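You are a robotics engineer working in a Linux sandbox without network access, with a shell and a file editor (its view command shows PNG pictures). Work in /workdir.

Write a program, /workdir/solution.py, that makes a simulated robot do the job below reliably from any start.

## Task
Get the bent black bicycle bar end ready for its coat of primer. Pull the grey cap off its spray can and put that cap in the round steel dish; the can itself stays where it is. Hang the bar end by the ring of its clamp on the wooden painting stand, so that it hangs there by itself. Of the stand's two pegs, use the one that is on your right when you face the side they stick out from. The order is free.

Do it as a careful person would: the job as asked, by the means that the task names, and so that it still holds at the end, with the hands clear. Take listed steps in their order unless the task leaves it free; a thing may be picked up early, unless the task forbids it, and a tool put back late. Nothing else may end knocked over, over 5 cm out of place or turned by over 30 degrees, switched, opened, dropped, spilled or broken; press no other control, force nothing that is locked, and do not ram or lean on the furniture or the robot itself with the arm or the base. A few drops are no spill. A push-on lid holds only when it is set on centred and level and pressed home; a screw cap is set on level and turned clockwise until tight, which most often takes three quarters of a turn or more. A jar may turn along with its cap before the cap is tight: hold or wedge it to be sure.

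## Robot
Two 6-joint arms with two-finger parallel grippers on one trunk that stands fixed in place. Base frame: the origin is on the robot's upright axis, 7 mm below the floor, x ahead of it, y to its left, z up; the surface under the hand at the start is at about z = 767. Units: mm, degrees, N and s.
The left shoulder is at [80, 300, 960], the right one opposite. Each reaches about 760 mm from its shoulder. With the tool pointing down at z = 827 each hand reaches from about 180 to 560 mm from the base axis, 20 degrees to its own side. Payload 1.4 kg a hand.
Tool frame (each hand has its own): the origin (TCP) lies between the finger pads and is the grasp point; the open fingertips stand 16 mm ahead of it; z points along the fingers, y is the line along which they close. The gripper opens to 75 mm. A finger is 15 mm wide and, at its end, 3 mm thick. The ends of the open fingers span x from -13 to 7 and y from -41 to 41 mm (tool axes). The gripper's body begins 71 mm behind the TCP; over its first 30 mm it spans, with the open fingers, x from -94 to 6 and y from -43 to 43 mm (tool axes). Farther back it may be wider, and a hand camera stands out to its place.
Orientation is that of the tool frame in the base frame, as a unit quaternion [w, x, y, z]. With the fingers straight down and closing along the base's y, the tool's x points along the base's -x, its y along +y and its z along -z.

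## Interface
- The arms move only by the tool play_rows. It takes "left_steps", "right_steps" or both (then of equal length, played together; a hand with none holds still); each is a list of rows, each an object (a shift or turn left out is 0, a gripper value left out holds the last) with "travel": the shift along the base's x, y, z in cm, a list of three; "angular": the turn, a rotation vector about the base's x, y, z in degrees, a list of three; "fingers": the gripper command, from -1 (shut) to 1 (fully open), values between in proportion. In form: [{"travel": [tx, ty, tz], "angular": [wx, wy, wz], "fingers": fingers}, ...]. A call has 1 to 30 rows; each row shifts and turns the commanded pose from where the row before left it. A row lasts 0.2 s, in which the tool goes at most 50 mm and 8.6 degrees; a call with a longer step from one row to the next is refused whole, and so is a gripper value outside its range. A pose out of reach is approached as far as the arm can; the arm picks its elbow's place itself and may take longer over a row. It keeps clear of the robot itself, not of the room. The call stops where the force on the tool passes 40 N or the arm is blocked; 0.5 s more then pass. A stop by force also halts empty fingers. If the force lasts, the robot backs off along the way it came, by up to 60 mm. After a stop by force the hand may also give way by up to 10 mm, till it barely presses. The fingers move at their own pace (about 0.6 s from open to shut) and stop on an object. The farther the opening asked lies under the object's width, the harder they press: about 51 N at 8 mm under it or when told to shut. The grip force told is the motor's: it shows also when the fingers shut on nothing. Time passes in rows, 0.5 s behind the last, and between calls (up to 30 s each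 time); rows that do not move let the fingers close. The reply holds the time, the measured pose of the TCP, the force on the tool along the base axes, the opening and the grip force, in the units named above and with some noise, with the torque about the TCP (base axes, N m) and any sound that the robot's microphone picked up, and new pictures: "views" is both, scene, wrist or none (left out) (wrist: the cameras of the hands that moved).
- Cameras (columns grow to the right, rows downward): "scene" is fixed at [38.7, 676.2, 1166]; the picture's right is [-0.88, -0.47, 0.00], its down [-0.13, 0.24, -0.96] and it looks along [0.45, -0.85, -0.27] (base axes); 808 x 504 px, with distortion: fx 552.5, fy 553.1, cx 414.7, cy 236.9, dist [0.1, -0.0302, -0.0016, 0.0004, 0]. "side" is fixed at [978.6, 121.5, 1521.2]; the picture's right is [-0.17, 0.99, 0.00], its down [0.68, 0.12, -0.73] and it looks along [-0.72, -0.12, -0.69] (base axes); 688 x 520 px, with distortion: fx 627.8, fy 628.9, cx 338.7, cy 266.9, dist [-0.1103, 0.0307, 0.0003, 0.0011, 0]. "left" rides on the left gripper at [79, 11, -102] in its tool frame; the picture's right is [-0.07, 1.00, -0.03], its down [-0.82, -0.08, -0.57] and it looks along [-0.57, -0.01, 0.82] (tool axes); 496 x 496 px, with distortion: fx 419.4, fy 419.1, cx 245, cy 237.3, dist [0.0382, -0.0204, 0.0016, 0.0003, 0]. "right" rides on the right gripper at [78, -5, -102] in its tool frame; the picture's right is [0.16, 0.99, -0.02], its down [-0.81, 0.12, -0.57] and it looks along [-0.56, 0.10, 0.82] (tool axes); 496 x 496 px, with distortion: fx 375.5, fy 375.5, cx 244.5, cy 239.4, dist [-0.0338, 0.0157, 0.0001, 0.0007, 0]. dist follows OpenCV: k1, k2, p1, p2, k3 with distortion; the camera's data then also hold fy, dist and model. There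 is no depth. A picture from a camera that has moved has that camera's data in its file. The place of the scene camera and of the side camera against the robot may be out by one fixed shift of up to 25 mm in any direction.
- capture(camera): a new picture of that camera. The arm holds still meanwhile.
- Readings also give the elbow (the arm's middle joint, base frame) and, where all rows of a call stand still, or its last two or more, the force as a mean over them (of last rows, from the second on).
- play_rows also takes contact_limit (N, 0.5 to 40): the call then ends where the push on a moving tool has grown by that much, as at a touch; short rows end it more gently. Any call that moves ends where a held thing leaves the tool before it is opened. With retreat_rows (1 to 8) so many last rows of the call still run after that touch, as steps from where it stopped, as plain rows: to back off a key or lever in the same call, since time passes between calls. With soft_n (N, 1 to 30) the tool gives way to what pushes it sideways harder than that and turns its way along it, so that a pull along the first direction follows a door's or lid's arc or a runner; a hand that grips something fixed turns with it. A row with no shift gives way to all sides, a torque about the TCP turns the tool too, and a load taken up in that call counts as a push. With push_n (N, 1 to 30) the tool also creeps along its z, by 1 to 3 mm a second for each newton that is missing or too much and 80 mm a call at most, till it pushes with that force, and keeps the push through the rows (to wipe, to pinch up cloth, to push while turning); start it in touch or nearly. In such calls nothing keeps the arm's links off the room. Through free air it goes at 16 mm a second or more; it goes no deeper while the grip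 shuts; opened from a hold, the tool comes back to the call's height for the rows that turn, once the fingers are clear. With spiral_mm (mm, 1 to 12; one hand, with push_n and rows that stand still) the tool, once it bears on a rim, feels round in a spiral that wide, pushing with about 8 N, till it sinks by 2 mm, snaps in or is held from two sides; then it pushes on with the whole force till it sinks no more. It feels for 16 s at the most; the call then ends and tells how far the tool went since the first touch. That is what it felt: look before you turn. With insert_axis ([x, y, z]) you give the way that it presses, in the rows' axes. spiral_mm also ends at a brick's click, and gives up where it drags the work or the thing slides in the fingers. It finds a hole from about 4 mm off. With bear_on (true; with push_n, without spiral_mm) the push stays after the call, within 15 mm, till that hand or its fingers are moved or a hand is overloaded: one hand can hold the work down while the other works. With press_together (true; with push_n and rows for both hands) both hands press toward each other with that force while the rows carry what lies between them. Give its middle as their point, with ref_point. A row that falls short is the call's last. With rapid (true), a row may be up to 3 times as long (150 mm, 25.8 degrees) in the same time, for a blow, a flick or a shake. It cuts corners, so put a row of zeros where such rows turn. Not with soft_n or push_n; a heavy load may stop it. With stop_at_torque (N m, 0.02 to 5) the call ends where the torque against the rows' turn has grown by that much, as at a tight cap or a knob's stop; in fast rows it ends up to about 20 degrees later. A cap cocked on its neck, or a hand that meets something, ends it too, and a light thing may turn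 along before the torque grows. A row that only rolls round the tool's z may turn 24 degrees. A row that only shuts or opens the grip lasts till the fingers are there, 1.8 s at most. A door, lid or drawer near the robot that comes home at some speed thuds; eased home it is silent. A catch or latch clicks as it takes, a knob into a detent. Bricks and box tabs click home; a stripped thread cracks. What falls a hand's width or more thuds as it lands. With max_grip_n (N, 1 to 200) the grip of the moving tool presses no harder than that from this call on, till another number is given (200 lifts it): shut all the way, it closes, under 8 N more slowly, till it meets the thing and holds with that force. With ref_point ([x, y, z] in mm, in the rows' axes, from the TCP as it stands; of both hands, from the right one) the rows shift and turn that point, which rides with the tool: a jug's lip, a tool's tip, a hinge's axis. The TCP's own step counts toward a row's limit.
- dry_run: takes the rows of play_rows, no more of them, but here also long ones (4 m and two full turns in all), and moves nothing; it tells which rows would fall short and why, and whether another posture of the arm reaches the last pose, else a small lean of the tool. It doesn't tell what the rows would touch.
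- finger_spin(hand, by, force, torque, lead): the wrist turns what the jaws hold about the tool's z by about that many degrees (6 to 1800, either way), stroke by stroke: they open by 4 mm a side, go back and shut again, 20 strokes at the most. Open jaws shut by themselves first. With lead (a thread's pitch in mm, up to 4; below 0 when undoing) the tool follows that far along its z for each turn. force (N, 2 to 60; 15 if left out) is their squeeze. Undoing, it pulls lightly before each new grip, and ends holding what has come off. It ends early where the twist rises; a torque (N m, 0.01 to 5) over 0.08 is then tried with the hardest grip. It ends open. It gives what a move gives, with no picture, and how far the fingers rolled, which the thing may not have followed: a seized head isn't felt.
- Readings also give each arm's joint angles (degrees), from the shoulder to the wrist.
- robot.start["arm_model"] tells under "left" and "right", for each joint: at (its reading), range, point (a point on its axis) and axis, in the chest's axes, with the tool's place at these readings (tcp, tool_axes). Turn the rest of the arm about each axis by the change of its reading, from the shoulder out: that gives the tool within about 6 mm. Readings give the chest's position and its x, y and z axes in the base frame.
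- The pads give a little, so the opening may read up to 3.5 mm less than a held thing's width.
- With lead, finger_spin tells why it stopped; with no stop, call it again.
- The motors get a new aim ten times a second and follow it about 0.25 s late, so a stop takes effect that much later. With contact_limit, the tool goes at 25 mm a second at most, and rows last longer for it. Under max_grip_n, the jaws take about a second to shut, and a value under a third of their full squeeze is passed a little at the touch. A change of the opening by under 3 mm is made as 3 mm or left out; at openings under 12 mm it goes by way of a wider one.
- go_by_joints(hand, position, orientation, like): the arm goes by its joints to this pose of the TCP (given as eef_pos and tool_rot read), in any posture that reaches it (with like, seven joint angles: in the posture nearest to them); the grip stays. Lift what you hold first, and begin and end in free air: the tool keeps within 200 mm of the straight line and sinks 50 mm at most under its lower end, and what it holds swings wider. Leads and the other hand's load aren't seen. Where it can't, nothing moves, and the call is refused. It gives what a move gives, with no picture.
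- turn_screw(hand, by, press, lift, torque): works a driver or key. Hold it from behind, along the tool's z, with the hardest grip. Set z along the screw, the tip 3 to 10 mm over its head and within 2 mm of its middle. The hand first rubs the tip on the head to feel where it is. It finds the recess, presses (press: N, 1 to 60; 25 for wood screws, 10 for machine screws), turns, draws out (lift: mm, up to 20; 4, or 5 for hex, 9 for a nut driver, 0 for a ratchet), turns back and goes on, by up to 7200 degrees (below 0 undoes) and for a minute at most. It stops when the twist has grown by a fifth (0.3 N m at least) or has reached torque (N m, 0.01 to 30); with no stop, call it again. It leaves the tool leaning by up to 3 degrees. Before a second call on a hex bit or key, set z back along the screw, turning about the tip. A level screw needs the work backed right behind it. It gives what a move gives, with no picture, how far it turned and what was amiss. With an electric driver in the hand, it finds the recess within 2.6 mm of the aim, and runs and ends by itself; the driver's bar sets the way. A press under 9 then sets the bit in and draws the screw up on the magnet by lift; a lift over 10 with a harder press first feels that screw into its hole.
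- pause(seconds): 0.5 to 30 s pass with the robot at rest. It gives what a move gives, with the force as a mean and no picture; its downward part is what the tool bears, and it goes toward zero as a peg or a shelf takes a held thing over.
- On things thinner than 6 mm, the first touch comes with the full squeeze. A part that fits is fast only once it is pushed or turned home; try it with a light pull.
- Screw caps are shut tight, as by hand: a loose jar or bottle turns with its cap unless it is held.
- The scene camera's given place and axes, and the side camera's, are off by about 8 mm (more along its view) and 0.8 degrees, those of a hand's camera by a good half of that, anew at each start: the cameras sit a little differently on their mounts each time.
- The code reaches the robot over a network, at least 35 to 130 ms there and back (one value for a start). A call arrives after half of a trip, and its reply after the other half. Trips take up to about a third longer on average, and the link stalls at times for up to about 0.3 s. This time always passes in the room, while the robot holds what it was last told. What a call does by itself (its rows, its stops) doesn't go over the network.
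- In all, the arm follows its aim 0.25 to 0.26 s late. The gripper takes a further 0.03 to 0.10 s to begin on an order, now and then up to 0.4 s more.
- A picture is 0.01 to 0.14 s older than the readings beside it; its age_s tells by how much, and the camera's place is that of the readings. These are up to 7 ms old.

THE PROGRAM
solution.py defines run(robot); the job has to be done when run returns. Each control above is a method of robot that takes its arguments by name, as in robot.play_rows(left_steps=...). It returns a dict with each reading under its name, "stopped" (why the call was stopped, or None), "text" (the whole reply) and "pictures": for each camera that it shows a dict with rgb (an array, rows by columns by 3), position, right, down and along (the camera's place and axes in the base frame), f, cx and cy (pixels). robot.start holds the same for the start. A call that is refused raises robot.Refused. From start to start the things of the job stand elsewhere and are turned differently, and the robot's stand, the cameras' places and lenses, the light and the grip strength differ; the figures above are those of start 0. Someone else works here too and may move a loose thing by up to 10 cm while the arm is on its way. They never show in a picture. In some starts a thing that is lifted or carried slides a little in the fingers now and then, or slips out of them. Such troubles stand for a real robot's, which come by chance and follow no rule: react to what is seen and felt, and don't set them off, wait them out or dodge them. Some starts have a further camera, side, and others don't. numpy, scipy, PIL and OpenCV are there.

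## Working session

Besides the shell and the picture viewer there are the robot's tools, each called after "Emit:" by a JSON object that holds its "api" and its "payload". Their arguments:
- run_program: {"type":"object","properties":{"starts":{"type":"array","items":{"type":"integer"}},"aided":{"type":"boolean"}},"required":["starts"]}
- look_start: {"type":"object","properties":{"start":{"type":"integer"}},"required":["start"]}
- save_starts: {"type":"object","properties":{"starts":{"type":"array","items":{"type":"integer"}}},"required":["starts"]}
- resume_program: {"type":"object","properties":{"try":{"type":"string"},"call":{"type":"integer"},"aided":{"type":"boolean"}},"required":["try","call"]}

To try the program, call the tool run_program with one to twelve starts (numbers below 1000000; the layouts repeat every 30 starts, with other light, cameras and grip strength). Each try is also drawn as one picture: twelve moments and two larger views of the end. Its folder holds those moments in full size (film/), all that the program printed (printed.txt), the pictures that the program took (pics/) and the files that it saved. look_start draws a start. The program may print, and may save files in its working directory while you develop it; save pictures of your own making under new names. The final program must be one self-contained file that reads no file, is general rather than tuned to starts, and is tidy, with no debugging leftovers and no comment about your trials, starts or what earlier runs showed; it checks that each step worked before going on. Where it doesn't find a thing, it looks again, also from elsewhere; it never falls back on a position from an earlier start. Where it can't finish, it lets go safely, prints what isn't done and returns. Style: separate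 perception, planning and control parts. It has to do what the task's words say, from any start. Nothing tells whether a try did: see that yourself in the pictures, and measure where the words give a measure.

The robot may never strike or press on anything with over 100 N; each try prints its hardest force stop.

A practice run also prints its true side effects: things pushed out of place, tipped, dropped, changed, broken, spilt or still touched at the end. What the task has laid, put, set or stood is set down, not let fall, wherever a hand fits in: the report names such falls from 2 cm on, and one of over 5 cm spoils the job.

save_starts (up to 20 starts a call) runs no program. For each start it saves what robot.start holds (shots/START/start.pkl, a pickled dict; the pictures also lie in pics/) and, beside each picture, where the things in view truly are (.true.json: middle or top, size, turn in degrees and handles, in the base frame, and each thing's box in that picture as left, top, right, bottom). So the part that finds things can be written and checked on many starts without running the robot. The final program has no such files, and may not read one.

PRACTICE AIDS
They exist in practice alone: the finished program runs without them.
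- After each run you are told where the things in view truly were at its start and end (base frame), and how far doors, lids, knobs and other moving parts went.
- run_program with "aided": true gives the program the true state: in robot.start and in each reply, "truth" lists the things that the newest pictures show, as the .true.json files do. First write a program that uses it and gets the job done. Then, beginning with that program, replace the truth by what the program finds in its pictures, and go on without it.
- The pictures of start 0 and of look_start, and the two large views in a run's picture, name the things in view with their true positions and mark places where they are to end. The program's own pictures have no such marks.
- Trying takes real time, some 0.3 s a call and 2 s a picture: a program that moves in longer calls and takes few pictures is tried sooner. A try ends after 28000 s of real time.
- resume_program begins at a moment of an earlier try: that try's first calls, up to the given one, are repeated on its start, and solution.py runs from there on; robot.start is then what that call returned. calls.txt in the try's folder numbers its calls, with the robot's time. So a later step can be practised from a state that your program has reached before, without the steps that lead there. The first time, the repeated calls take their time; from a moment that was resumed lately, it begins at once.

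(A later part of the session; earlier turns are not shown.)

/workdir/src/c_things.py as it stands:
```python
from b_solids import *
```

View /workdir/dev/s1.jpg

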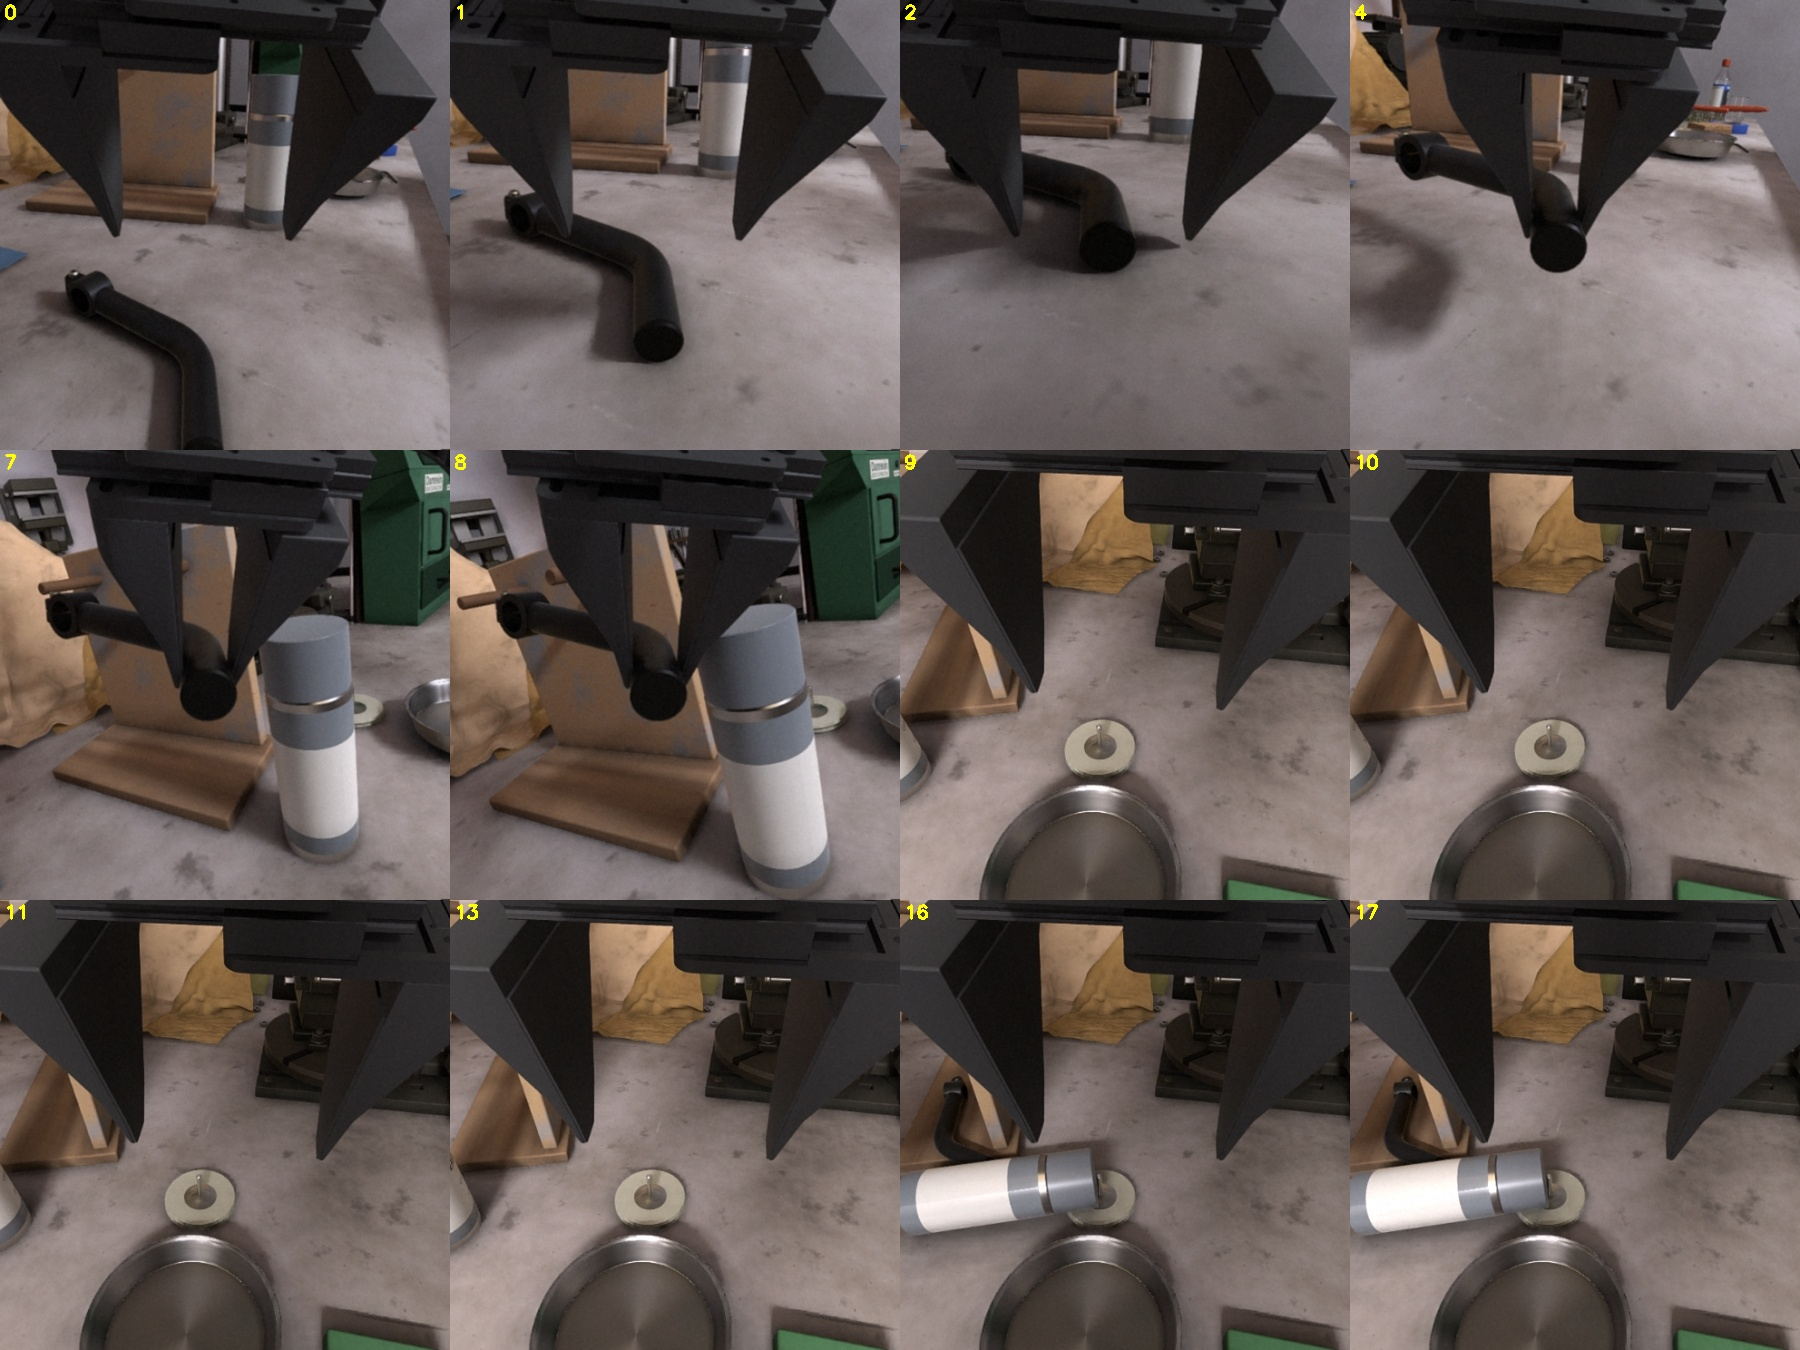

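```bash
cd /workdir && ls -la src dev runs && cat src/a_geometry.py src/kinematics.py
```

```text
dev:
total 1184
drwxr-xr-x 2 agent agent   4096 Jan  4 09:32 .
drwxr-xr-x 8 agent agent   4096 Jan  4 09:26 ..
-rw-r--r-- 1 agent agent   1808 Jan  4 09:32 collect.py
-rw-r--r-- 1 agent agent   4403 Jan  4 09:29 fitdims.py
-rw-r--r-- 1 agent agent   2775 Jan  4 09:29 fitfingers.py
-rw-r--r-- 1 agent agent   1769 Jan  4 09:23 kin0.py
-rw-r--r-- 1 agent agent    166 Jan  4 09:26 mk.py
-rw-r--r-- 1 agent agent   3181 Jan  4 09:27 models0.py
-rw-r--r-- 1 agent agent  93082 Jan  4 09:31 poses.pkl
-rw-r--r-- 1 agent agent    795 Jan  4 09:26 run1.py
-rw-r--r-- 1 agent agent   2357 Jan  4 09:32 run2.py
-rw-r--r-- 1 agent agent 566669 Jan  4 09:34 s1.jpg
-rw-r--r-- 1 agent agent 473075 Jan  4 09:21 s2.jpg
-rw-r--r-- 1 agent agent    707 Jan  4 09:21 sheet.py
-rw-r--r-- 1 agent agent    701 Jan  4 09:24 t1.py
-rw-r--r-- 1 agent agent   1492 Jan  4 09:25 t2.py
-rw-r--r-- 1 agent agent   1405 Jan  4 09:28 t3.py
-rw-r--r-- 1 agent agent   2085 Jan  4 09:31 t4.py
-rw-r--r-- 1 agent agent    795 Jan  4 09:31 t5.py
-rw-r--r-- 1 agent agent    289 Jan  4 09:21 tr.py

runs:
total 32
drwxr-xr-x 8 agent agent 4096 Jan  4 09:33 .
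drwxr-xr-x 8 agent agent 4096 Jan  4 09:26 ..
drwxr-xr-x 4 agent agent 4096 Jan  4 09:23 003_start0
drwxr-xr-x 4 agent agent 4096 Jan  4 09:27 004_start11
drwxr-xr-x 4 agent agent 4096 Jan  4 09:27 004_start17
drwxr-xr-x 4 agent agent 4096 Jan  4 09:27 004_start28
drwxr-xr-x 4 agent agent 4096 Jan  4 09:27 004_start4
drwxr-xr-x 4 agent agent 4096 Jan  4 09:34 005_start4

src:
total 40
drwxr-xr-x 2 agent agent 4096 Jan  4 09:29 .
drwxr-xr-x 8 agent agent 4096 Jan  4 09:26 ..
-rw-r--r-- 1 agent agent 2540 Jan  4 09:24 a_geometry.py
-rw-r--r-- 1 agent agent 5264 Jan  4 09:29 b_solids.py
-rw-r--r-- 1 agent agent   23 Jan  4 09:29 c_things.py
-rw-r--r-- 1 agent agent 8525 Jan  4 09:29 d_view.py
-rw-r--r-- 1 agent agent 3126 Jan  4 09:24 kinematics.py
import itertools
from dataclasses import dataclass

import cv2
import numpy as np
from scipy.spatial.transform import Rotation

# ======================================================================================
# Geometry. Lengths are in mm, angles in degrees, poses are 4 x 4 matrices.
# ======================================================================================

X, Y, Z = np.eye(3)
HANDS = ("left", "right")


def unit(v):
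    v = np.asarray(v, float)
    return v / np.maximum(np.linalg.norm(v, axis=-1, keepdims=True), 1e-9)


def length(v):
    return np.linalg.norm(v, axis=-1)


def heading(v):
    return np.degrees(np.arctan2(v[1], v[0]))


def bearing(angle):
    return np.array([np.cos(np.radians(angle)), np.sin(np.radians(angle)), 0.0])


def wrap(angle):
    return (angle + 180.0) % 360.0 - 180.0


def rotation(vector):
    return cv2.Rodrigues(np.radians(np.asarray(vector, float)))[0]


def rotation_vector(matrix):
    return Rotation.from_matrix(matrix[:3, :3]).as_rotvec(degrees=True)


def make_pose(position=(0, 0, 0), axes=np.eye(3)):
    pose = np.eye(4)
    pose[:3, :3], pose[:3, 3] = axes, position
    return pose


def upright(position, yaw=0.0):
    return make_pose(position, rotation(Z * yaw))


def inverse(pose):
    return make_pose(-pose[:3, :3].T @ pose[:3, 3], pose[:3, :3].T)


def apply(pose, points):
    return np.asarray(points, float) @ pose[:3, :3].T + pose[:3, 3]


def origin(pose):
    return pose[:3, 3].copy()


def shifted(pose, shift):
    return make_pose(pose[:3, 3] + shift, pose[:3, :3])


def turn_about(point, vector):
    """The motion that turns everything about a point by a rotation vector."""
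    axes = rotation(vector)
    return make_pose(point - axes @ point, axes)


def difference(start, end):
    """The shift and the rotation vector that lead from one pose to another."""
    return end[:3, 3] - start[:3, 3], rotation_vector(end[:3, :3] @ start[:3, :3].T)


def interpolate(start, end, step, turn_step):
    """Evenly spaced poses after start, up to and including end."""
    shift, turn = difference(start, end)
    count = max(1, int(np.ceil(max(length(shift) / step, length(turn) / turn_step))))
    return [make_pose(start[:3, 3] + shift * k, rotation(turn * k) @ start[:3, :3])
            for k in np.arange(1, count + 1) / count]


def tool_axes(azimuth, tilt, roll=0.0):
    """Tool axes with the fingers tilted from straight down towards an azimuth."""
    return rotation(Z * azimuth) @ rotation(Y * (180.0 - tilt)) @ rotation(Z * roll)
from a_geometry import *


class Kinematics:
    """Closed-form kinematics of one arm, read from the robot's own arm model."""

    JOINTS = [0, 1, 3, 4, 5, 6]
    SQUARE = np.array([0.0, 0.0, 90.0, 0.0, 90.0, 0.0])  # upper arm up, forearm and tool ahead

    def __init__(self, model, chest):
        self.at = np.array(model["at"])[self.JOINTS]
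        self.limits = np.array(model["range"])[self.JOINTS]
        self.points = np.array(model["point"])[self.JOINTS] + chest
        self.axes = unit(np.array(model["axis"])[self.JOINTS])
        self.tool = make_pose(np.array(model["tcp"]) + chest, np.array(model["tool_axes"]).T)
        points, axes, tool = self.forward(self.SQUARE)
        self.signs = np.sign((axes * [Z, Y, Y, Y, Z, X]).sum(axis=1))
        self.base = points[0] * [1, 1, 0]
        self.shoulder = points[1] - self.base
        self.upper, self.fore = points[2] - points[1], points[3] - points[2]
        self.wrist_link = points[4, 0] - points[3, 0]
        self.wrist = apply(inverse(tool), points[3] + X * self.wrist_link)
        self.square_axes = tool[:3, :3]

    def forward(self, angles):
        """A point on each joint's axis, the axes and the tool's pose."""
        motion, points, axes = np.eye(4), [], []
        for point, axis, change in zip(self.points, self.axes, angles - self.at):
            points.append(apply(motion, point))
            axes.append(motion[:3, :3] @ axis)
            motion = motion @ turn_about(point, axis * change)
        return np.array(points), np.array(axes), motion @ self.tool

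    def solve(self, pose):
        """The joint angles for a tool pose with the elbow up, or None beyond the arm's length."""
        wrist = apply(pose, self.wrist) - self.base
        swing = heading(wrist)
        to_plane = rotation(-Z * swing)
        axes = to_plane @ pose[:3, :3]
        pitch = heading([axes[0, 2], -axes[2, 2]])
        yaw = np.degrees(np.arcsin(np.clip(axes[1, 2], -1, 1)))
        pitched = rotation(Y * pitch)
        rolled = (pitched @ rotation(Z * yaw)).T @ axes @ self.square_axes.T
        reach = to_plane @ wrist - pitched[:, 0] * self.wrist_link - self.shoulder
        upper, fore, span = length(self.upper), length(self.fore), length(reach)
        if not abs(upper - fore) < span < upper + fore:
            return None
        bend = np.arccos((span ** 2 - upper ** 2 - fore ** 2) / (2 * upper * fore))
        lean = heading(reach[[2, 0]]) - heading([upper + fore * np.cos(bend), fore * np.sin(bend)])
        elbow = np.degrees(bend) - heading(self.fore[[2, 0]])
        changes = [swing, lean, elbow, wrap(pitch - lean - elbow), yaw, heading(rolled[1:, 1])]
        return self.SQUARE + self.signs * changes

    def reserve(self, pose):
        """Degrees left to the nearest joint limit or to a straight elbow; below 0 out of reach."""
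        angles = self.solve(pose)
        if angles is None:
            return -90.0
        bend = angles[2] - self.SQUARE[2] + heading(self.fore[[2, 0]])
        return min((angles - self.limits[:, 0]).min(), (self.limits[:, 1] - angles).min(),
                   (bend - 18.0) / 2)
```

```bash
cd /workdir && cat src/b_solids.py src/d_view.py
```

```text
from a_geometry import *


def slab_span(start, ray, half):
    """The stretch of the rays start + t * ray over which a coordinate stays within +-half."""
    ray = np.where(np.abs(ray) < 1e-9, 1e-9, ray)
    first, second = (-half - start) / ray, (half - start) / ray
    return np.minimum(first, second), np.maximum(first, second)


def spaced(extent, spacing):
    """Evenly spaced stations on a stretch that is centred on zero."""
    count = max(1, int(round(extent / spacing)))
    return ((np.arange(count) + 0.5) / count - 0.5) * extent


class Box:
    """A box between two corners. Its methods work in its own frame, which is at pose."""

    def __init__(self, low, high):
        self.pose = make_pose(np.add(low, high) / 2)
        self.half = np.subtract(high, low) / 2

    def distance(self, points):
        beyond = np.abs(points) - self.half
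        return length(np.maximum(beyond, 0)) + np.minimum(beyond.max(axis=-1), 0)

    def hides(self, eye, points, grow):
        enter, leave = slab_span(eye, points - eye, self.half + grow)
        return np.maximum(enter.max(axis=1), 0) < np.minimum(leave.min(axis=1), 1)

    def edges(self, eye, spacing):
        points, tangents = [np.empty((0, 3))], [np.empty((0, 3))]
        for axis, signs in itertools.product(range(3), itertools.product((-1, 1), repeat=2)):
            corner = np.insert(np.array(signs, float), axis, 0.0)
            if (eye * corner > self.half).any():
                direction = np.eye(3)[axis]
                stations = spaced(2 * self.half[axis], spacing)
                points.append(corner * self.half + np.outer(stations, direction))
                tangents.append(np.tile(direction, (len(stations), 1)))
        return np.vstack(points), np.vstack(tangents)


class Rod:
    """A cylinder between two points; rims tells where along it (0 to 1) a circle shows."""

    def __init__(self, start, end, radius, rims=(0, 1)):
        axis = unit(np.subtract(end, start))
        across = unit(np.cross(axis, Y if abs(axis[1]) < 0.9 else X))
        axes = np.column_stack([across, np.cross(axis, across), axis])
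        self.pose = make_pose(np.add(start, end) / 2, axes)
        self.half, self.radius, self.rims = length(np.subtract(end, start)) / 2, radius, rims

    def distance(self, points):
        radial, axial = length(points[..., :2]) - self.radius, np.abs(points[..., 2]) - self.half
        return (np.hypot(np.maximum(radial, 0), np.maximum(axial, 0))
                + np.minimum(np.maximum(radial, axial), 0))

    def hides(self, eye, points, grow):
        rays = points - eye
        enter, leave = slab_span(eye[2], rays[:, 2], self.half + grow)
        square = np.maximum((rays[:, :2] ** 2).sum(axis=1), 1e-9)
        nearest = -(rays[:, :2] @ eye[:2]) / square
        chord = np.sqrt(np.maximum(
            nearest ** 2 - (eye[:2] @ eye[:2] - (self.radius + grow) ** 2) / square, 0))
        return (np.maximum(np.maximum(enter, nearest - chord), 0)
                < np.minimum(np.minimum(leave, nearest + chord), 1))

    def edges(self, eye, spacing):
        towards = unit(eye * [1, 1, 0])
        ratio = min(self.radius / max(length(eye[:2]), 1e-6), 1.0)
        stations = np.outer(spaced(2 * self.half, spacing), Z)
        aside = np.array([-towards[1], towards[0], 0]) * np.sqrt(1 - ratio ** 2)
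        points = [self.radius * (towards * ratio + side * aside) + stations for side in (-1, 1)]
        tangents = [np.tile(Z, (2 * len(stations), 1))]
        angles = spaced(2 * np.pi, min(spacing / self.radius, 0.5))
        circle = np.column_stack([np.cos(angles), np.sin(angles), 0 * angles])
        for rim in self.rims:
            points.append(circle * self.radius + Z * (2 * rim - 1) * self.half)
            tangents.append(circle[:, [1, 0, 2]] * [-1, 1, 0])
        return np.vstack(points), np.vstack(tangents)


class Shape:
    """A rigid thing made of solids, in its own frame; its edges are sampled at a spacing."""

    def __init__(self, *solids, spacing=4.0):
        self.solids, self.spacing = solids, spacing
        self.middle = np.mean([origin(solid.pose) for solid in solids], axis=0)
        self.inverses = [inverse(solid.pose) for solid in solids]

    def distance(self, points):
        return np.min([solid.distance(apply(back, points))
                       for solid, back in zip(self.solids, self.inverses)], axis=0)

    def hides(self, eye, points, grow=-0.3):
        """Which of the points the shape, grown by so much, hides from the eye."""
        return np.any([solid.hides(apply(back, eye), apply(back, points), grow)
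                       for solid, back in zip(self.solids, self.inverses)], axis=0)

    def edges(self, eye, spacing):
        """Points on the edges and outlines that show from the eye, with their tangents."""
        points, tangents = [], []
        for solid, back in zip(self.solids, self.inverses):
            own_points, own_tangents = solid.edges(apply(back, eye), spacing)
            points.append(apply(solid.pose, own_points))
            tangents.append(own_tangents @ solid.pose[:3, :3].T)
        points, tangents = np.vstack(points), np.vstack(tangents)
        showing = ~self.hides(eye, points)
        return points[showing], tangents[showing]
from c_things import *

# ======================================================================================
# Perception: pictures, and the fitting of shapes to the edges in them.
# ======================================================================================


def sample(image, pixels):
    """The image's values at fractional pixels."""
    flat = np.asarray(pixels, np.float32).reshape(-1, pixels.shape[-2], 2)
    values = cv2.remap(image, flat, None, cv2.INTER_LINEAR, borderMode=cv2.BORDER_REPLICATE)
    return values.reshape(pixels.shape[:-1] + image.shape[2:])


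class View:
    """A picture freed of distortion, with its camera's pose and its edges."""

    DIRECTIONS = 12
    HALF_EDGE = 0.015  # the relative change per pixel that counts as half an edge
    TONES = np.float32([[0.33, 0.34, 0.33], [0.7, 0.0, -0.7], [-0.4, 0.8, -0.4]])

    def __init__(self, picture, pose):
        self.pose, self.eye = pose, origin(pose)
        self.focal = np.array([picture["f"], picture.get("fy", picture["f"])], float)
        self.centre = np.array([picture["cx"], picture["cy"]], float)
        lens = np.array([[self.focal[0], 0, self.centre[0]], [0, self.focal[1], self.centre[1]], Z])
        rgb = np.float32(picture["rgb"])
        self.size = np.array(rgb.shape[1::-1])
        source = cv2.initUndistortRectifyMap(lens, np.array(picture.get("dist", [0.0] * 5), float),
                                             None, lens, tuple(self.size), cv2.CV_32FC2)[0]
        self.rgb = cv2.remap(rgb, source, None, cv2.INTER_CUBIC, borderMode=cv2.BORDER_REPLICATE)
        self.clear = ((source > 2) & (source < self.size - 3)).all(axis=2)
        self.clear[[0, -1]] = self.clear[:, [0, -1]] = False
        smooth = cv2.GaussianBlur(self.rgb, None, 0.9)
        level = cv2.GaussianBlur(self.rgb, None, 5.0) + 12.0
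        self.slopes = [(cv2.Scharr(smooth, cv2.CV_32F, *order) / 32 / level) @ self.TONES.T
                       for order in ((1, 0), (0, 1))]
        self.maps = {}

    def pixels(self, local):
        """Where points that are given in the camera's frame show."""
        return local[..., :2] / np.maximum(local[..., 2:], 1e-3) * self.focal + self.centre

    def project(self, points):
        return self.pixels(apply(inverse(self.pose), points))

    def shows(self, pixels):
        column, row = np.moveaxis(np.clip(np.rint(pixels), 0, self.size - 1).astype(int), -1, 0)
        return self.clear[row, column]

    def cover(self, corners, margin):
        """Marks what the convex body with these corners hides as not to be seen."""
        hull = cv2.convexHull(np.clip(self.project(corners), -1e4, 1e4).astype(np.int32))
        mask = cv2.fillConvexPoly(np.zeros(self.clear.shape, np.uint8), hull, 1)
        self.clear &= cv2.polylines(mask, [hull], True, 1, 2 * margin + 1) == 0
        self.maps = {}

    def colours(self, points):
        pixels = self.project(points)
        return sample(self.rgb, pixels)[self.shows(pixels)]

    def outline(self, shape, local, spacing):
        """The shape's edge points at a pose in the camera's frame, their pixels and normals."""
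        points, tangents = shape.edges(origin(inverse(local)), spacing)
        pixels = self.pixels(apply(local, points))
        along = unit(self.pixels(apply(local, points + tangents * 0.1)) - pixels)
        return points, pixels, along[:, ::-1] * [-1, 1]

    def direction_bins(self, normals):
        angles = np.arctan2(normals[:, 1], normals[:, 0])
        return np.rint(angles / np.pi * self.DIRECTIONS).astype(int) % self.DIRECTIONS

    def edge_map(self, slack):
        """For each direction and pixel: how surely (0 to 1) such an edge is within slack pixels."""
        if slack not in self.maps:
            across, down = self.slopes
            xx, xy, yy = (cv2.GaussianBlur((a * b).sum(axis=2), None, 1.2)
                          for a, b in ((across, across), (across, down), (down, down)))
            disc = cv2.getStructuringElement(cv2.MORPH_ELLIPSE, (2 * slack + 1,) * 2)
            layers = []
            for angle in np.arange(self.DIRECTIONS) * 180.0 / self.DIRECTIONS:
                cos, sin = np.float32(bearing(angle)[:2])
                square = cos * cos * xx + 2 * cos * sin * xy + sin * sin * yy
                strength = np.sqrt(np.maximum(square - 4 * (xx + yy - square), 0)) * self.clear
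                layer = cv2.dilate(strength / (strength + self.HALF_EDGE), disc)
                layers.append(cv2.GaussianBlur(layer, None, 0.3 + slack / 2))
            self.maps[slack] = np.array(layers)
        return self.maps[slack]

    def nearest_edges(self, pixels, normals, reach):
        """The offset along each normal to the likeliest edge, and that edge's sureness."""
        steps = np.arange(-2 * reach - 1, 2 * reach + 2) / 2
        lines = pixels[:, None] + steps[:, None] * normals[:, None]
        beside = (normals[:, ::-1] * [-1, 1])[:, None]
        across, down = (np.mean([sample(slope, lines + k * beside) for k in (-2, 0, 2)], axis=0)
                        for slope in self.slopes)
        cos, sin = normals[:, 0, None, None], normals[:, 1, None, None]
        strength = length(across * cos + down * sin)
        aligned = np.maximum(strength - 1.5 * length(down * cos - across * sin), 0)[:, 1:-1]
        before, here, after = strength[:, :-2], strength[:, 1:-1], strength[:, 2:]
        peaks = aligned * ((here >= before) & (here > after) & self.shows(lines[:, 1:-1]))
        best = np.argmax(np.sqrt(peaks) * np.exp(-(steps[1:-1] / reach) ** 2), axis=1)
        before, here, after, peak = (a[np.arange(len(best)), best] for a in (before, here, after, peaks))
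        fraction = np.clip((after - before) / np.maximum(2 * here - before - after, 1e-9), -1, 1)
        return steps[1:-1][best] + fraction / 4, peak / (peak + self.HALF_EDGE)


@dataclass
class Match:
    """How well a shape's edges agree with a picture."""
    pose: np.ndarray
    support: float  # 0 to 1: how surely the edges in view are met by edges in the picture
    seen: float     # the share of the shape's edges that is in view


def agreement(view, shape, pose):
    _, pixels, normals = view.outline(shape, inverse(view.pose) @ pose, shape.spacing)
    seen = view.shows(pixels)
    if seen.sum() < 8:
        return Match(pose, 0.0, 0.0)
    offsets, sureness = view.nearest_edges(pixels[seen], normals[seen], 3)
    return Match(pose, float(np.mean(sureness * np.exp(-(offsets / 2.0) ** 2))), float(seen.mean()))


def fit_edges(sightings, count, reaches, ties=lambda unknowns: []):
    """Finds the unknowns, each of unit spread about zero, that lay shapes onto pictures' edges.

    sightings(unknowns) lists (view, shape, matrix from the shape's frame to the base frame);
    ties(unknowns) lists further misfits of unit spread; reaches are the search widths in pixels.
    """
    unknowns = np.zeros(count)
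    for reach in reaches:
        targets, sureness = [], []
        for view, shape, pose in sightings(unknowns):
            points, pixels, normals = view.outline(shape, inverse(view.pose) @ pose, shape.spacing)
            offsets, sure = view.nearest_edges(pixels, normals, reach)
            keep = (sure > 0.1) & view.shows(pixels)
            targets.append((points[keep], normals[keep], ((pixels * normals).sum(axis=1) + offsets)[keep]))
            sureness.append(sure[keep])
        sureness = np.concatenate(sureness)

        def misfits(values):
            gaps = [(view.project(apply(pose, points)) * normals).sum(axis=1) - levels
                    for (view, _, pose), (points, normals, levels) in zip(sightings(values), targets)]
            return np.concatenate(gaps + [values, ties(values)])

        current = misfits(unknowns)
        slopes = np.array([misfits(unknowns + nudge) - current for nudge in np.eye(count) * 1e-3]).T / 1e-3
        step, weights = np.zeros(count), np.ones(len(current))
        for width in np.array([1.0, 0.6, 0.4, 0.3, 0.3]) * reach:
            gaps = (current + slopes @ step)[:len(sureness)]
            weights[:len(sureness)] = 0.4 * sureness / (1 + (gaps / width) ** 2) ** 2
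            weighted = slopes.T * weights
            step = -np.linalg.solve(weighted @ slopes, weighted @ current)
        unknowns = unknowns + step
    return unknowns


def nudged(pose, pivot, values):
    """The pose turned about a point of its own frame by values[3:] and shifted by values[:3]."""
    return shifted(turn_about(apply(pose, pivot), values[3:]) @ pose, values[:3])
```

```bash
cd /workdir && cat dev/models0.py dev/fitdims.py dev/collect.py dev/mk.py dev/tr.py dev/sheet.py
```

```text
import sys; sys.path.insert(0,'/workdir/src')
from b_solids import *
from tr import *
from sheet import sheet
np.set_printoptions(suppress=True,precision=1,linewidth=190)
D=dict(can_r=33.,can_top=201.,l0=20.,l1=122.,seam=156.,
 base_t=15.,bw=130.,b0=42.,b1=60.,top=290.,peg_x=70.,peg_z=254.,peg_y=0.,peg_t=9.,peg_r=6.,
 ring_r=16.5,ring_h=12.,tube_r=11.1,corner=104.,bend=50.,tail=83.,bend_r=35.,lug_x=22.,lug_r=8.,lug_h=9.,rise=0.)
def can(d): return Shape(Rod([0,0,3],[0,0,152],d['can_r'],[(d['l0']-3)/149,(d['l1']-3)/149]),Rod([0,0,d['seam']],[0,0,d['can_top']],d['can_r']-.5,[1]))
def stand(d):
    a=np.array([0,-np.cos(np.radians(d['peg_t'])),np.sin(np.radians(d['peg_t']))])
    pegs=[Rod(c-a*42,c+a*40,d['peg_r'],[1]) for c in np.array([[s*d['peg_x'],d['peg_y'],d['peg_z']] for s in(1,-1)])]
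    return Shape(Box([-140,-75,0],[140,75,d['base_t']]),Box([-d['bw'],d['b0'],d['base_t']],[d['bw'],d['b1'],d['top']]),*pegs)
def bar(d):
    b=d['bend'];R=d['bend_r'];x0=d['corner']-R*np.tan(np.radians(b/2))
    pts=[np.array([12.,0,0])]+[np.array([x0,-R,0])+R*bearing(90-a) for a in np.linspace(0,b,6)]+[np.array([d['corner'],0,d['rise']])+d['tail']*bearing(-b)]
    rods=[Rod(p,q,d['tube_r'],()) for p,q in zip(pts,pts[1:])]; rods[-1].rims=(1,)
    return Shape(Rod(-Y*d['ring_h'],Y*d['ring_h'],d['ring_r']),Rod([-d['lug_x'],0,-d['lug_h']],[-d['lug_x'],0,d['lug_h']],d['lug_r']),*rods)
def barpose(T):
    t=T['right bar end']; z=T['grey primer spray can']['foot_top_z'][0]
    P=upright(t['centre'],t['yaw']); p=apply(P,[-68,29.2,0]); p[2]=z+16.5
    return upright(p,t['yaw'])@make_pose(axes=rotation(Y*2))
def things(T,d=D):
    z=T['grey primer spray can']['foot_top_z'][0]; o=[]
    for n,t in T.items():
        if 'spray' in n: o.append((can(d),upright(t['centre'][:2]+[z])))
        if n=='painting stand': o.append((stand(d),upright(t['centre'][:2]+[z],t['yaw'])))
    o.append((bar(d),barpose(T)))
    return o
def campose(p):
    A=np.column_stack([p['right'],p['down'],p['along']]); u,s,v=np.linalg.svd(A); return make_pose(p['position'],u@v)
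def proj(p,q):
    z=np.maximum(q[...,2],1); x=q[...,0]/z;y=q[...,1]/z; r=np.minimum(x*x+y*y,1.5); k1,k2,p1,p2,k3=p['dist']
    g=1+r*(k1+r*(k2+r*k3))
    return np.stack([p['f']*(x*g+2*p1*x*y+p2*(r+2*x*x))+p['cx'],p['fy']*(y*g+p1*(r+2*y*y)+2*p2*x*y)+p['cy']],-1)
def overlay(p,C,objs,k=1):
    im=cv2.resize(np.ascontiguousarray(p['rgb'][...,::-1]),None,fx=k,fy=k,interpolation=cv2.INTER_CUBIC)
    for sh,P in objs:
        pts,_=sh.edges(apply(inverse(P),origin(C)),4)
        q=apply(inverse(C)@P,pts)
        for u in proj(p,q[q[:,2]>20]):
            if abs(u).max()<2000: cv2.circle(im,tuple(np.round(((u+.5)*k-.5)*16).astype(int)),12,(0,255,0),-1,cv2.LINE_AA,4)
    return im
def load(run):
    st,log=pickle.load(open(f'/workdir/runs/{run}/log.pkl','rb'))
    T={t['name']:t for r in [st]+[l[2] for l in log] for t in r.get('truth',[])}
    return st,log,T
if __name__=='__main__':
    st,log,T=load('004_start28'); ims=[]
    for i in [2,6,8,10,13,16,17,19,24,25,26,27]:
        tag,c,r,_=log[i]; p=r['pictures'][c]; ims.append(overlay(p,campose(p),things(T))[::-1,::-1].copy())
    sheet(ims,4,496,496,'s1.jpg')
from fitfingers import *
import scipy.sparse as sp
V=np.array([[13,18.6,-55],[9.5,5.9,-16],[6.5,2.1,16],[-4,0,15.5],[-16,0,1.8],[-43,0,-40.]])
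def toolpose(d,h): return make_pose(d[h+'_eef_pos'],quat2R(d[h+'_tool_rot']))
def calib(pics,M):
    vs=[View(p,M) for p in pics];F=Fing(V)
    pts,px,n=vs[0].outline(F,inverse(M),2); b=vs[0].direction_bins(n)
    g=np.array(list(itertools.product(np.arange(-12,12.1,1.5),repeat=3)))
    u=np.clip(np.rint(vs[0].project(pts+g[:,None])),0,495).astype(int)
    sc=sum(v.edge_map(3)[b,u[...,1],u[...,0]].mean(1) for v in vs); P=make_pose(g[sc.argmax()])
    sg=np.array([4,4,4,.2,.2,.2]);f=lambda x:[(v,F,nudged(P,[0,0,0],x*sg)) for v in vs]
    P=f(fit_edges(f,6,(8,5,3,2)))[0][2]
    return inverse(P)@M
def handview(p,Tt,M,w=75):
    v=View(p,Tt@M)
    for side in(1,-1):
        v.cover(apply(Tt,(np.vstack([V,[[-60,0,-66],[14,22,-70]]])+Y*w/2)*[1,side,1]),4)
    v.cover(apply(Tt,list(itertools.product((-90,8),(-95,95),(-63,-85)))),4)
    v.cover(apply(Tt,list(itertools.product((0,8),(-95,95),(-63,-110)))),4)
    return v
def coarse(v,sh,P,r=30,st=4):
    pts,px,n=v.outline(sh,inverse(v.pose)@P,8); k=v.shows(px)&(apply(inverse(v.pose)@P,pts)[:,2]>30)
    return apply(P,pts[k]),px[k],n[k]
if __name__=='__main__':
  data=[]
  for run in ['004_start28','004_start11','004_start4','004_start17']:
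    st,log,T=load(run)
    for h in HANDS:
        M=calib([l[2]['pictures'][h] for l in log if l[1]==h][:3],inverse(toolpose(st,h))@campose(st['pictures'][h]))
        for i,(tag,c,r,rd) in enumerate(log):
            if c!=h: continue
            Tt=toolpose(rd,h); v=handview(r['pictures'][c],Tt,M); objs=things(T)
            W,px,n=map(np.vstack,zip(*[coarse(v,*o) for o in objs]))
            if len(W)<50: continue
            b=v.direction_bins(n); g=np.array(list(itertools.product(np.arange(-4,4.1,.5),np.arange(-4,4.1,.5),np.arange(-3,3.1,1.5))))
            Es=[turn_about(v.eye,v.pose[:3,:3]@x) for x in g]
            u=np.clip(np.rint(v.project(np.array([apply(E,W) for E in Es]))),0,495).astype(int)
            sc=v.edge_map(2)[b,u[...,1],u[...,0]].mean(1); v.maps={}; v.rgb=None
            data.append(dict(run=run,h=h,i=i,v=v,T=T,Tt=Tt,E=Es[sc.argmax()],p=r['pictures'][c],q=rd[h+'_joint angles'],n=len(W)))
  d=dict(D); keys=[k for k in d if k not in('can_top','top','peg_x','seam')]
  for it in range(7):
    reach=[8,6,5,4,3,3,3][it]
    for o in data:
        v=o['v'];objs=things(o['T'],d);sg=np.array([5,5,5,2,2,2.]);E0=o['E']
        f=lambda x:[(v,sh,nudged(E0,v.eye,x*sg)@P) for sh,P in objs]
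        o['E']=nudged(E0,v.eye,sg*fit_edges(f,6,(reach,reach)))
    # linearised dims: nearest-point displacement along normals
    H=np.zeros((len(keys),)*2);gr=np.zeros(len(keys))
    from scipy.spatial import cKDTree
    for o in data:
        v=o['v'];objs=things(o['T'],d);Js=[];rs=[];ws=[]
        alts=[things(o['T'],{**d,k:d[k]+.05}) for k in keys]
        for j,(sh,P) in enumerate(objs):
            L=inverse(v.pose)@o['E']@P; pts,px,n=v.outline(sh,L,3); k=v.shows(px)
            if k.sum()<5: continue
            pts,px,n=pts[k],px[k],n[k]; off,su=v.nearest_edges(px,n,reach); J=[]
            for a in alts:
                p2,px2,_=v.outline(a[j][0],L,3); dd,ii=cKDTree(p2).query(pts); J.append(((px2[ii]-px)*n).sum(1)/.05*(dd<.3))
            for e in np.eye(6): J.append(((v.project(apply(nudged(o['E'],v.eye,e*.01)@P,pts))-px)*n).sum(1)/.01)
            Js.append(np.array(J).T);rs.append(off);ws.append(su/(1+(off/(.5*reach))**2)**2)
        J=np.vstack(Js);r=np.concatenate(rs);w=np.concatenate(ws);A=(J.T*w)@J;b=(J.T*w)@r;m=len(keys);o['sup']=w.mean()
        A[m:,m:]+=np.eye(6)*.1; o['cov']=np.linalg.inv(A[m:,m:]); S=A[:m,m:]@o['cov']; H+=A[:m,:m]-S@A[m:,:m]; gr+=b[:m]-S@b[m:]
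    dx=np.linalg.solve(H+np.eye(len(keys)),gr)
    for k,x in zip(keys,dx): d[k]+=x*1.3
  print({k:round(float(x),1) for k,x in d.items()})
  for o in data:
    true=inverse(o['E'])@o['Tt']; s,r=difference(o['Tt'],true)
    if o['n']>110: print(o['run'][4:],o['h'][0],o['i'],o['n'],round(o['sup'],2),s,r)
  pickle.dump([{k:x for k,x in o.items() if k not in('v','p')} for o in data],open('poses.pkl','wb'))
  sheet([overlay(o['p'],inverse(o['E'])@o['v'].pose,things(o['T'],d),1.3)[::-1,::-1].copy() for o in [o for o in data if (o['run'][9:],o['i']) in[('28',6),('28',17),('28',26),('11',8),('11',28),('4',19)]]],3,645,645,'s1.jpg')
import pickle; LOG=open('log.txt','w')
def quat2R(q): return Rotation.from_quat([q[1],q[2],q[3],q[0]]).as_matrix()
class Bot:
    def __init__(s,robot):
        s.r=robot; s.last=robot.start; s.log=[]
        s.cmd={h:s.pose(h) for h in HANDS}
        s.K={h:Kinematics(robot.start['arm_model'][h],np.array(robot.start['chest position'])) for h in HANDS}
        s.T={}; s.upd(robot.start)
    def upd(s,r):
        for t in r.get('truth',[]): s.T[t['name']]=t
    def pose(s,h): return make_pose(s.last[h+'_eef_pos'],quat2R(s.last[h+'_tool_rot']))
    def move(s,h,P,step=30,hold=1,fingers=None,turn=7,**kw):
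        way=[s.cmd[h]]+interpolate(s.cmd[h],P,step,turn)
        res=min(s.K[h].reserve(p) for p in way[1:])
        if res<0: print('UNREACHABLE',h,origin(P),res); return False
        rows=[dict(zip(('travel','angular'),((d[0]/10).tolist(),d[1].tolist()))) for d in map(difference,way,way[1:])]+[{'travel':[0,0,0]}]*hold
        if fingers is not None: rows[0]['fingers']=fingers
        s.cmd[h]=P
        s.last=s.r.play_rows(**{h+'_steps':rows},**kw); s.upd(s.last)
        d=difference(P,s.pose(h))
        print(file=LOG,flush=True,*(h,'cmd',origin(P).round(1),'err',d[0].round(1),d[1].round(1),'F',s.last[h+'_force'],'w',s.last[h+'_gripper_width'],s.last[h+'_gripper_force'],s.last['stopped'],s.last.get('sound','')))
        return True
    def snap(s,c,tag=''):
        r=s.r.capture(camera=c); s.upd(r); s.log.append((tag,c,r,{k:v for k,v in s.last.items() if k not in('pictures','truth')})); return r
    def save(s): pickle.dump((s.r.start,s.log),open('log.pkl','wb'))
    def lookat(s,h,target,dist,tilt,daz=0):
        az=heading(np.array(target)-s.K[h].base)+daz
        R=tool_axes(az,tilt); return make_pose(np.array(target)-R@(np.array([79,0,-102])+dist*unit([-0.45,0,0.89])),R)
import sys,re
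out=''
for f in sys.argv[1:]:
    out+=re.sub(r'^from (\w+) import \*\n','',open(f).read(),flags=re.M)+'\n'
open('/workdir/solution.py','w').write(out)
import json,glob,pickle,os
def truth(s):
    T={}
    for f in glob.glob(f'/workdir/shots/{s}/pics/*.true.json'):
        for t in json.load(open(f))['things']:
            T.setdefault(t['name'],t)
    return T
def start(s): return pickle.load(open(f'/workdir/shots/{s}/start.pkl','rb'))
import cv2,numpy as np,sys
def sheet(imgs,cols,w,h,out,labels=None):
    rows=(len(imgs)+cols-1)//cols
    S=np.zeros((rows*h,cols*w,3),np.uint8)
    for i,im in enumerate(imgs):
        if isinstance(im,str): im=cv2.imread(im)
        if im is None: continue
        k=min(w/im.shape[1],h/im.shape[0]); im=cv2.resize(im,None,fx=k,fy=k,interpolation=cv2.INTER_AREA)[:h,:w]
        if labels: cv2.putText(im,str(labels[i]),(4,18),0,0.6,(0,255,255),2)
        S[i//cols*h:i//cols*h+im.shape[0],i%cols*w:i%cols*w+im.shape[1]]=im
    cv2.imwrite(out,S)
if __name__=='__main__':
    sheet(sys.argv[5:],int(sys.argv[2]),int(sys.argv[3]),int(sys.argv[4]),sys.argv[1],[f.split('/')[-1][:-4] for f in sys.argv[5:]])
```

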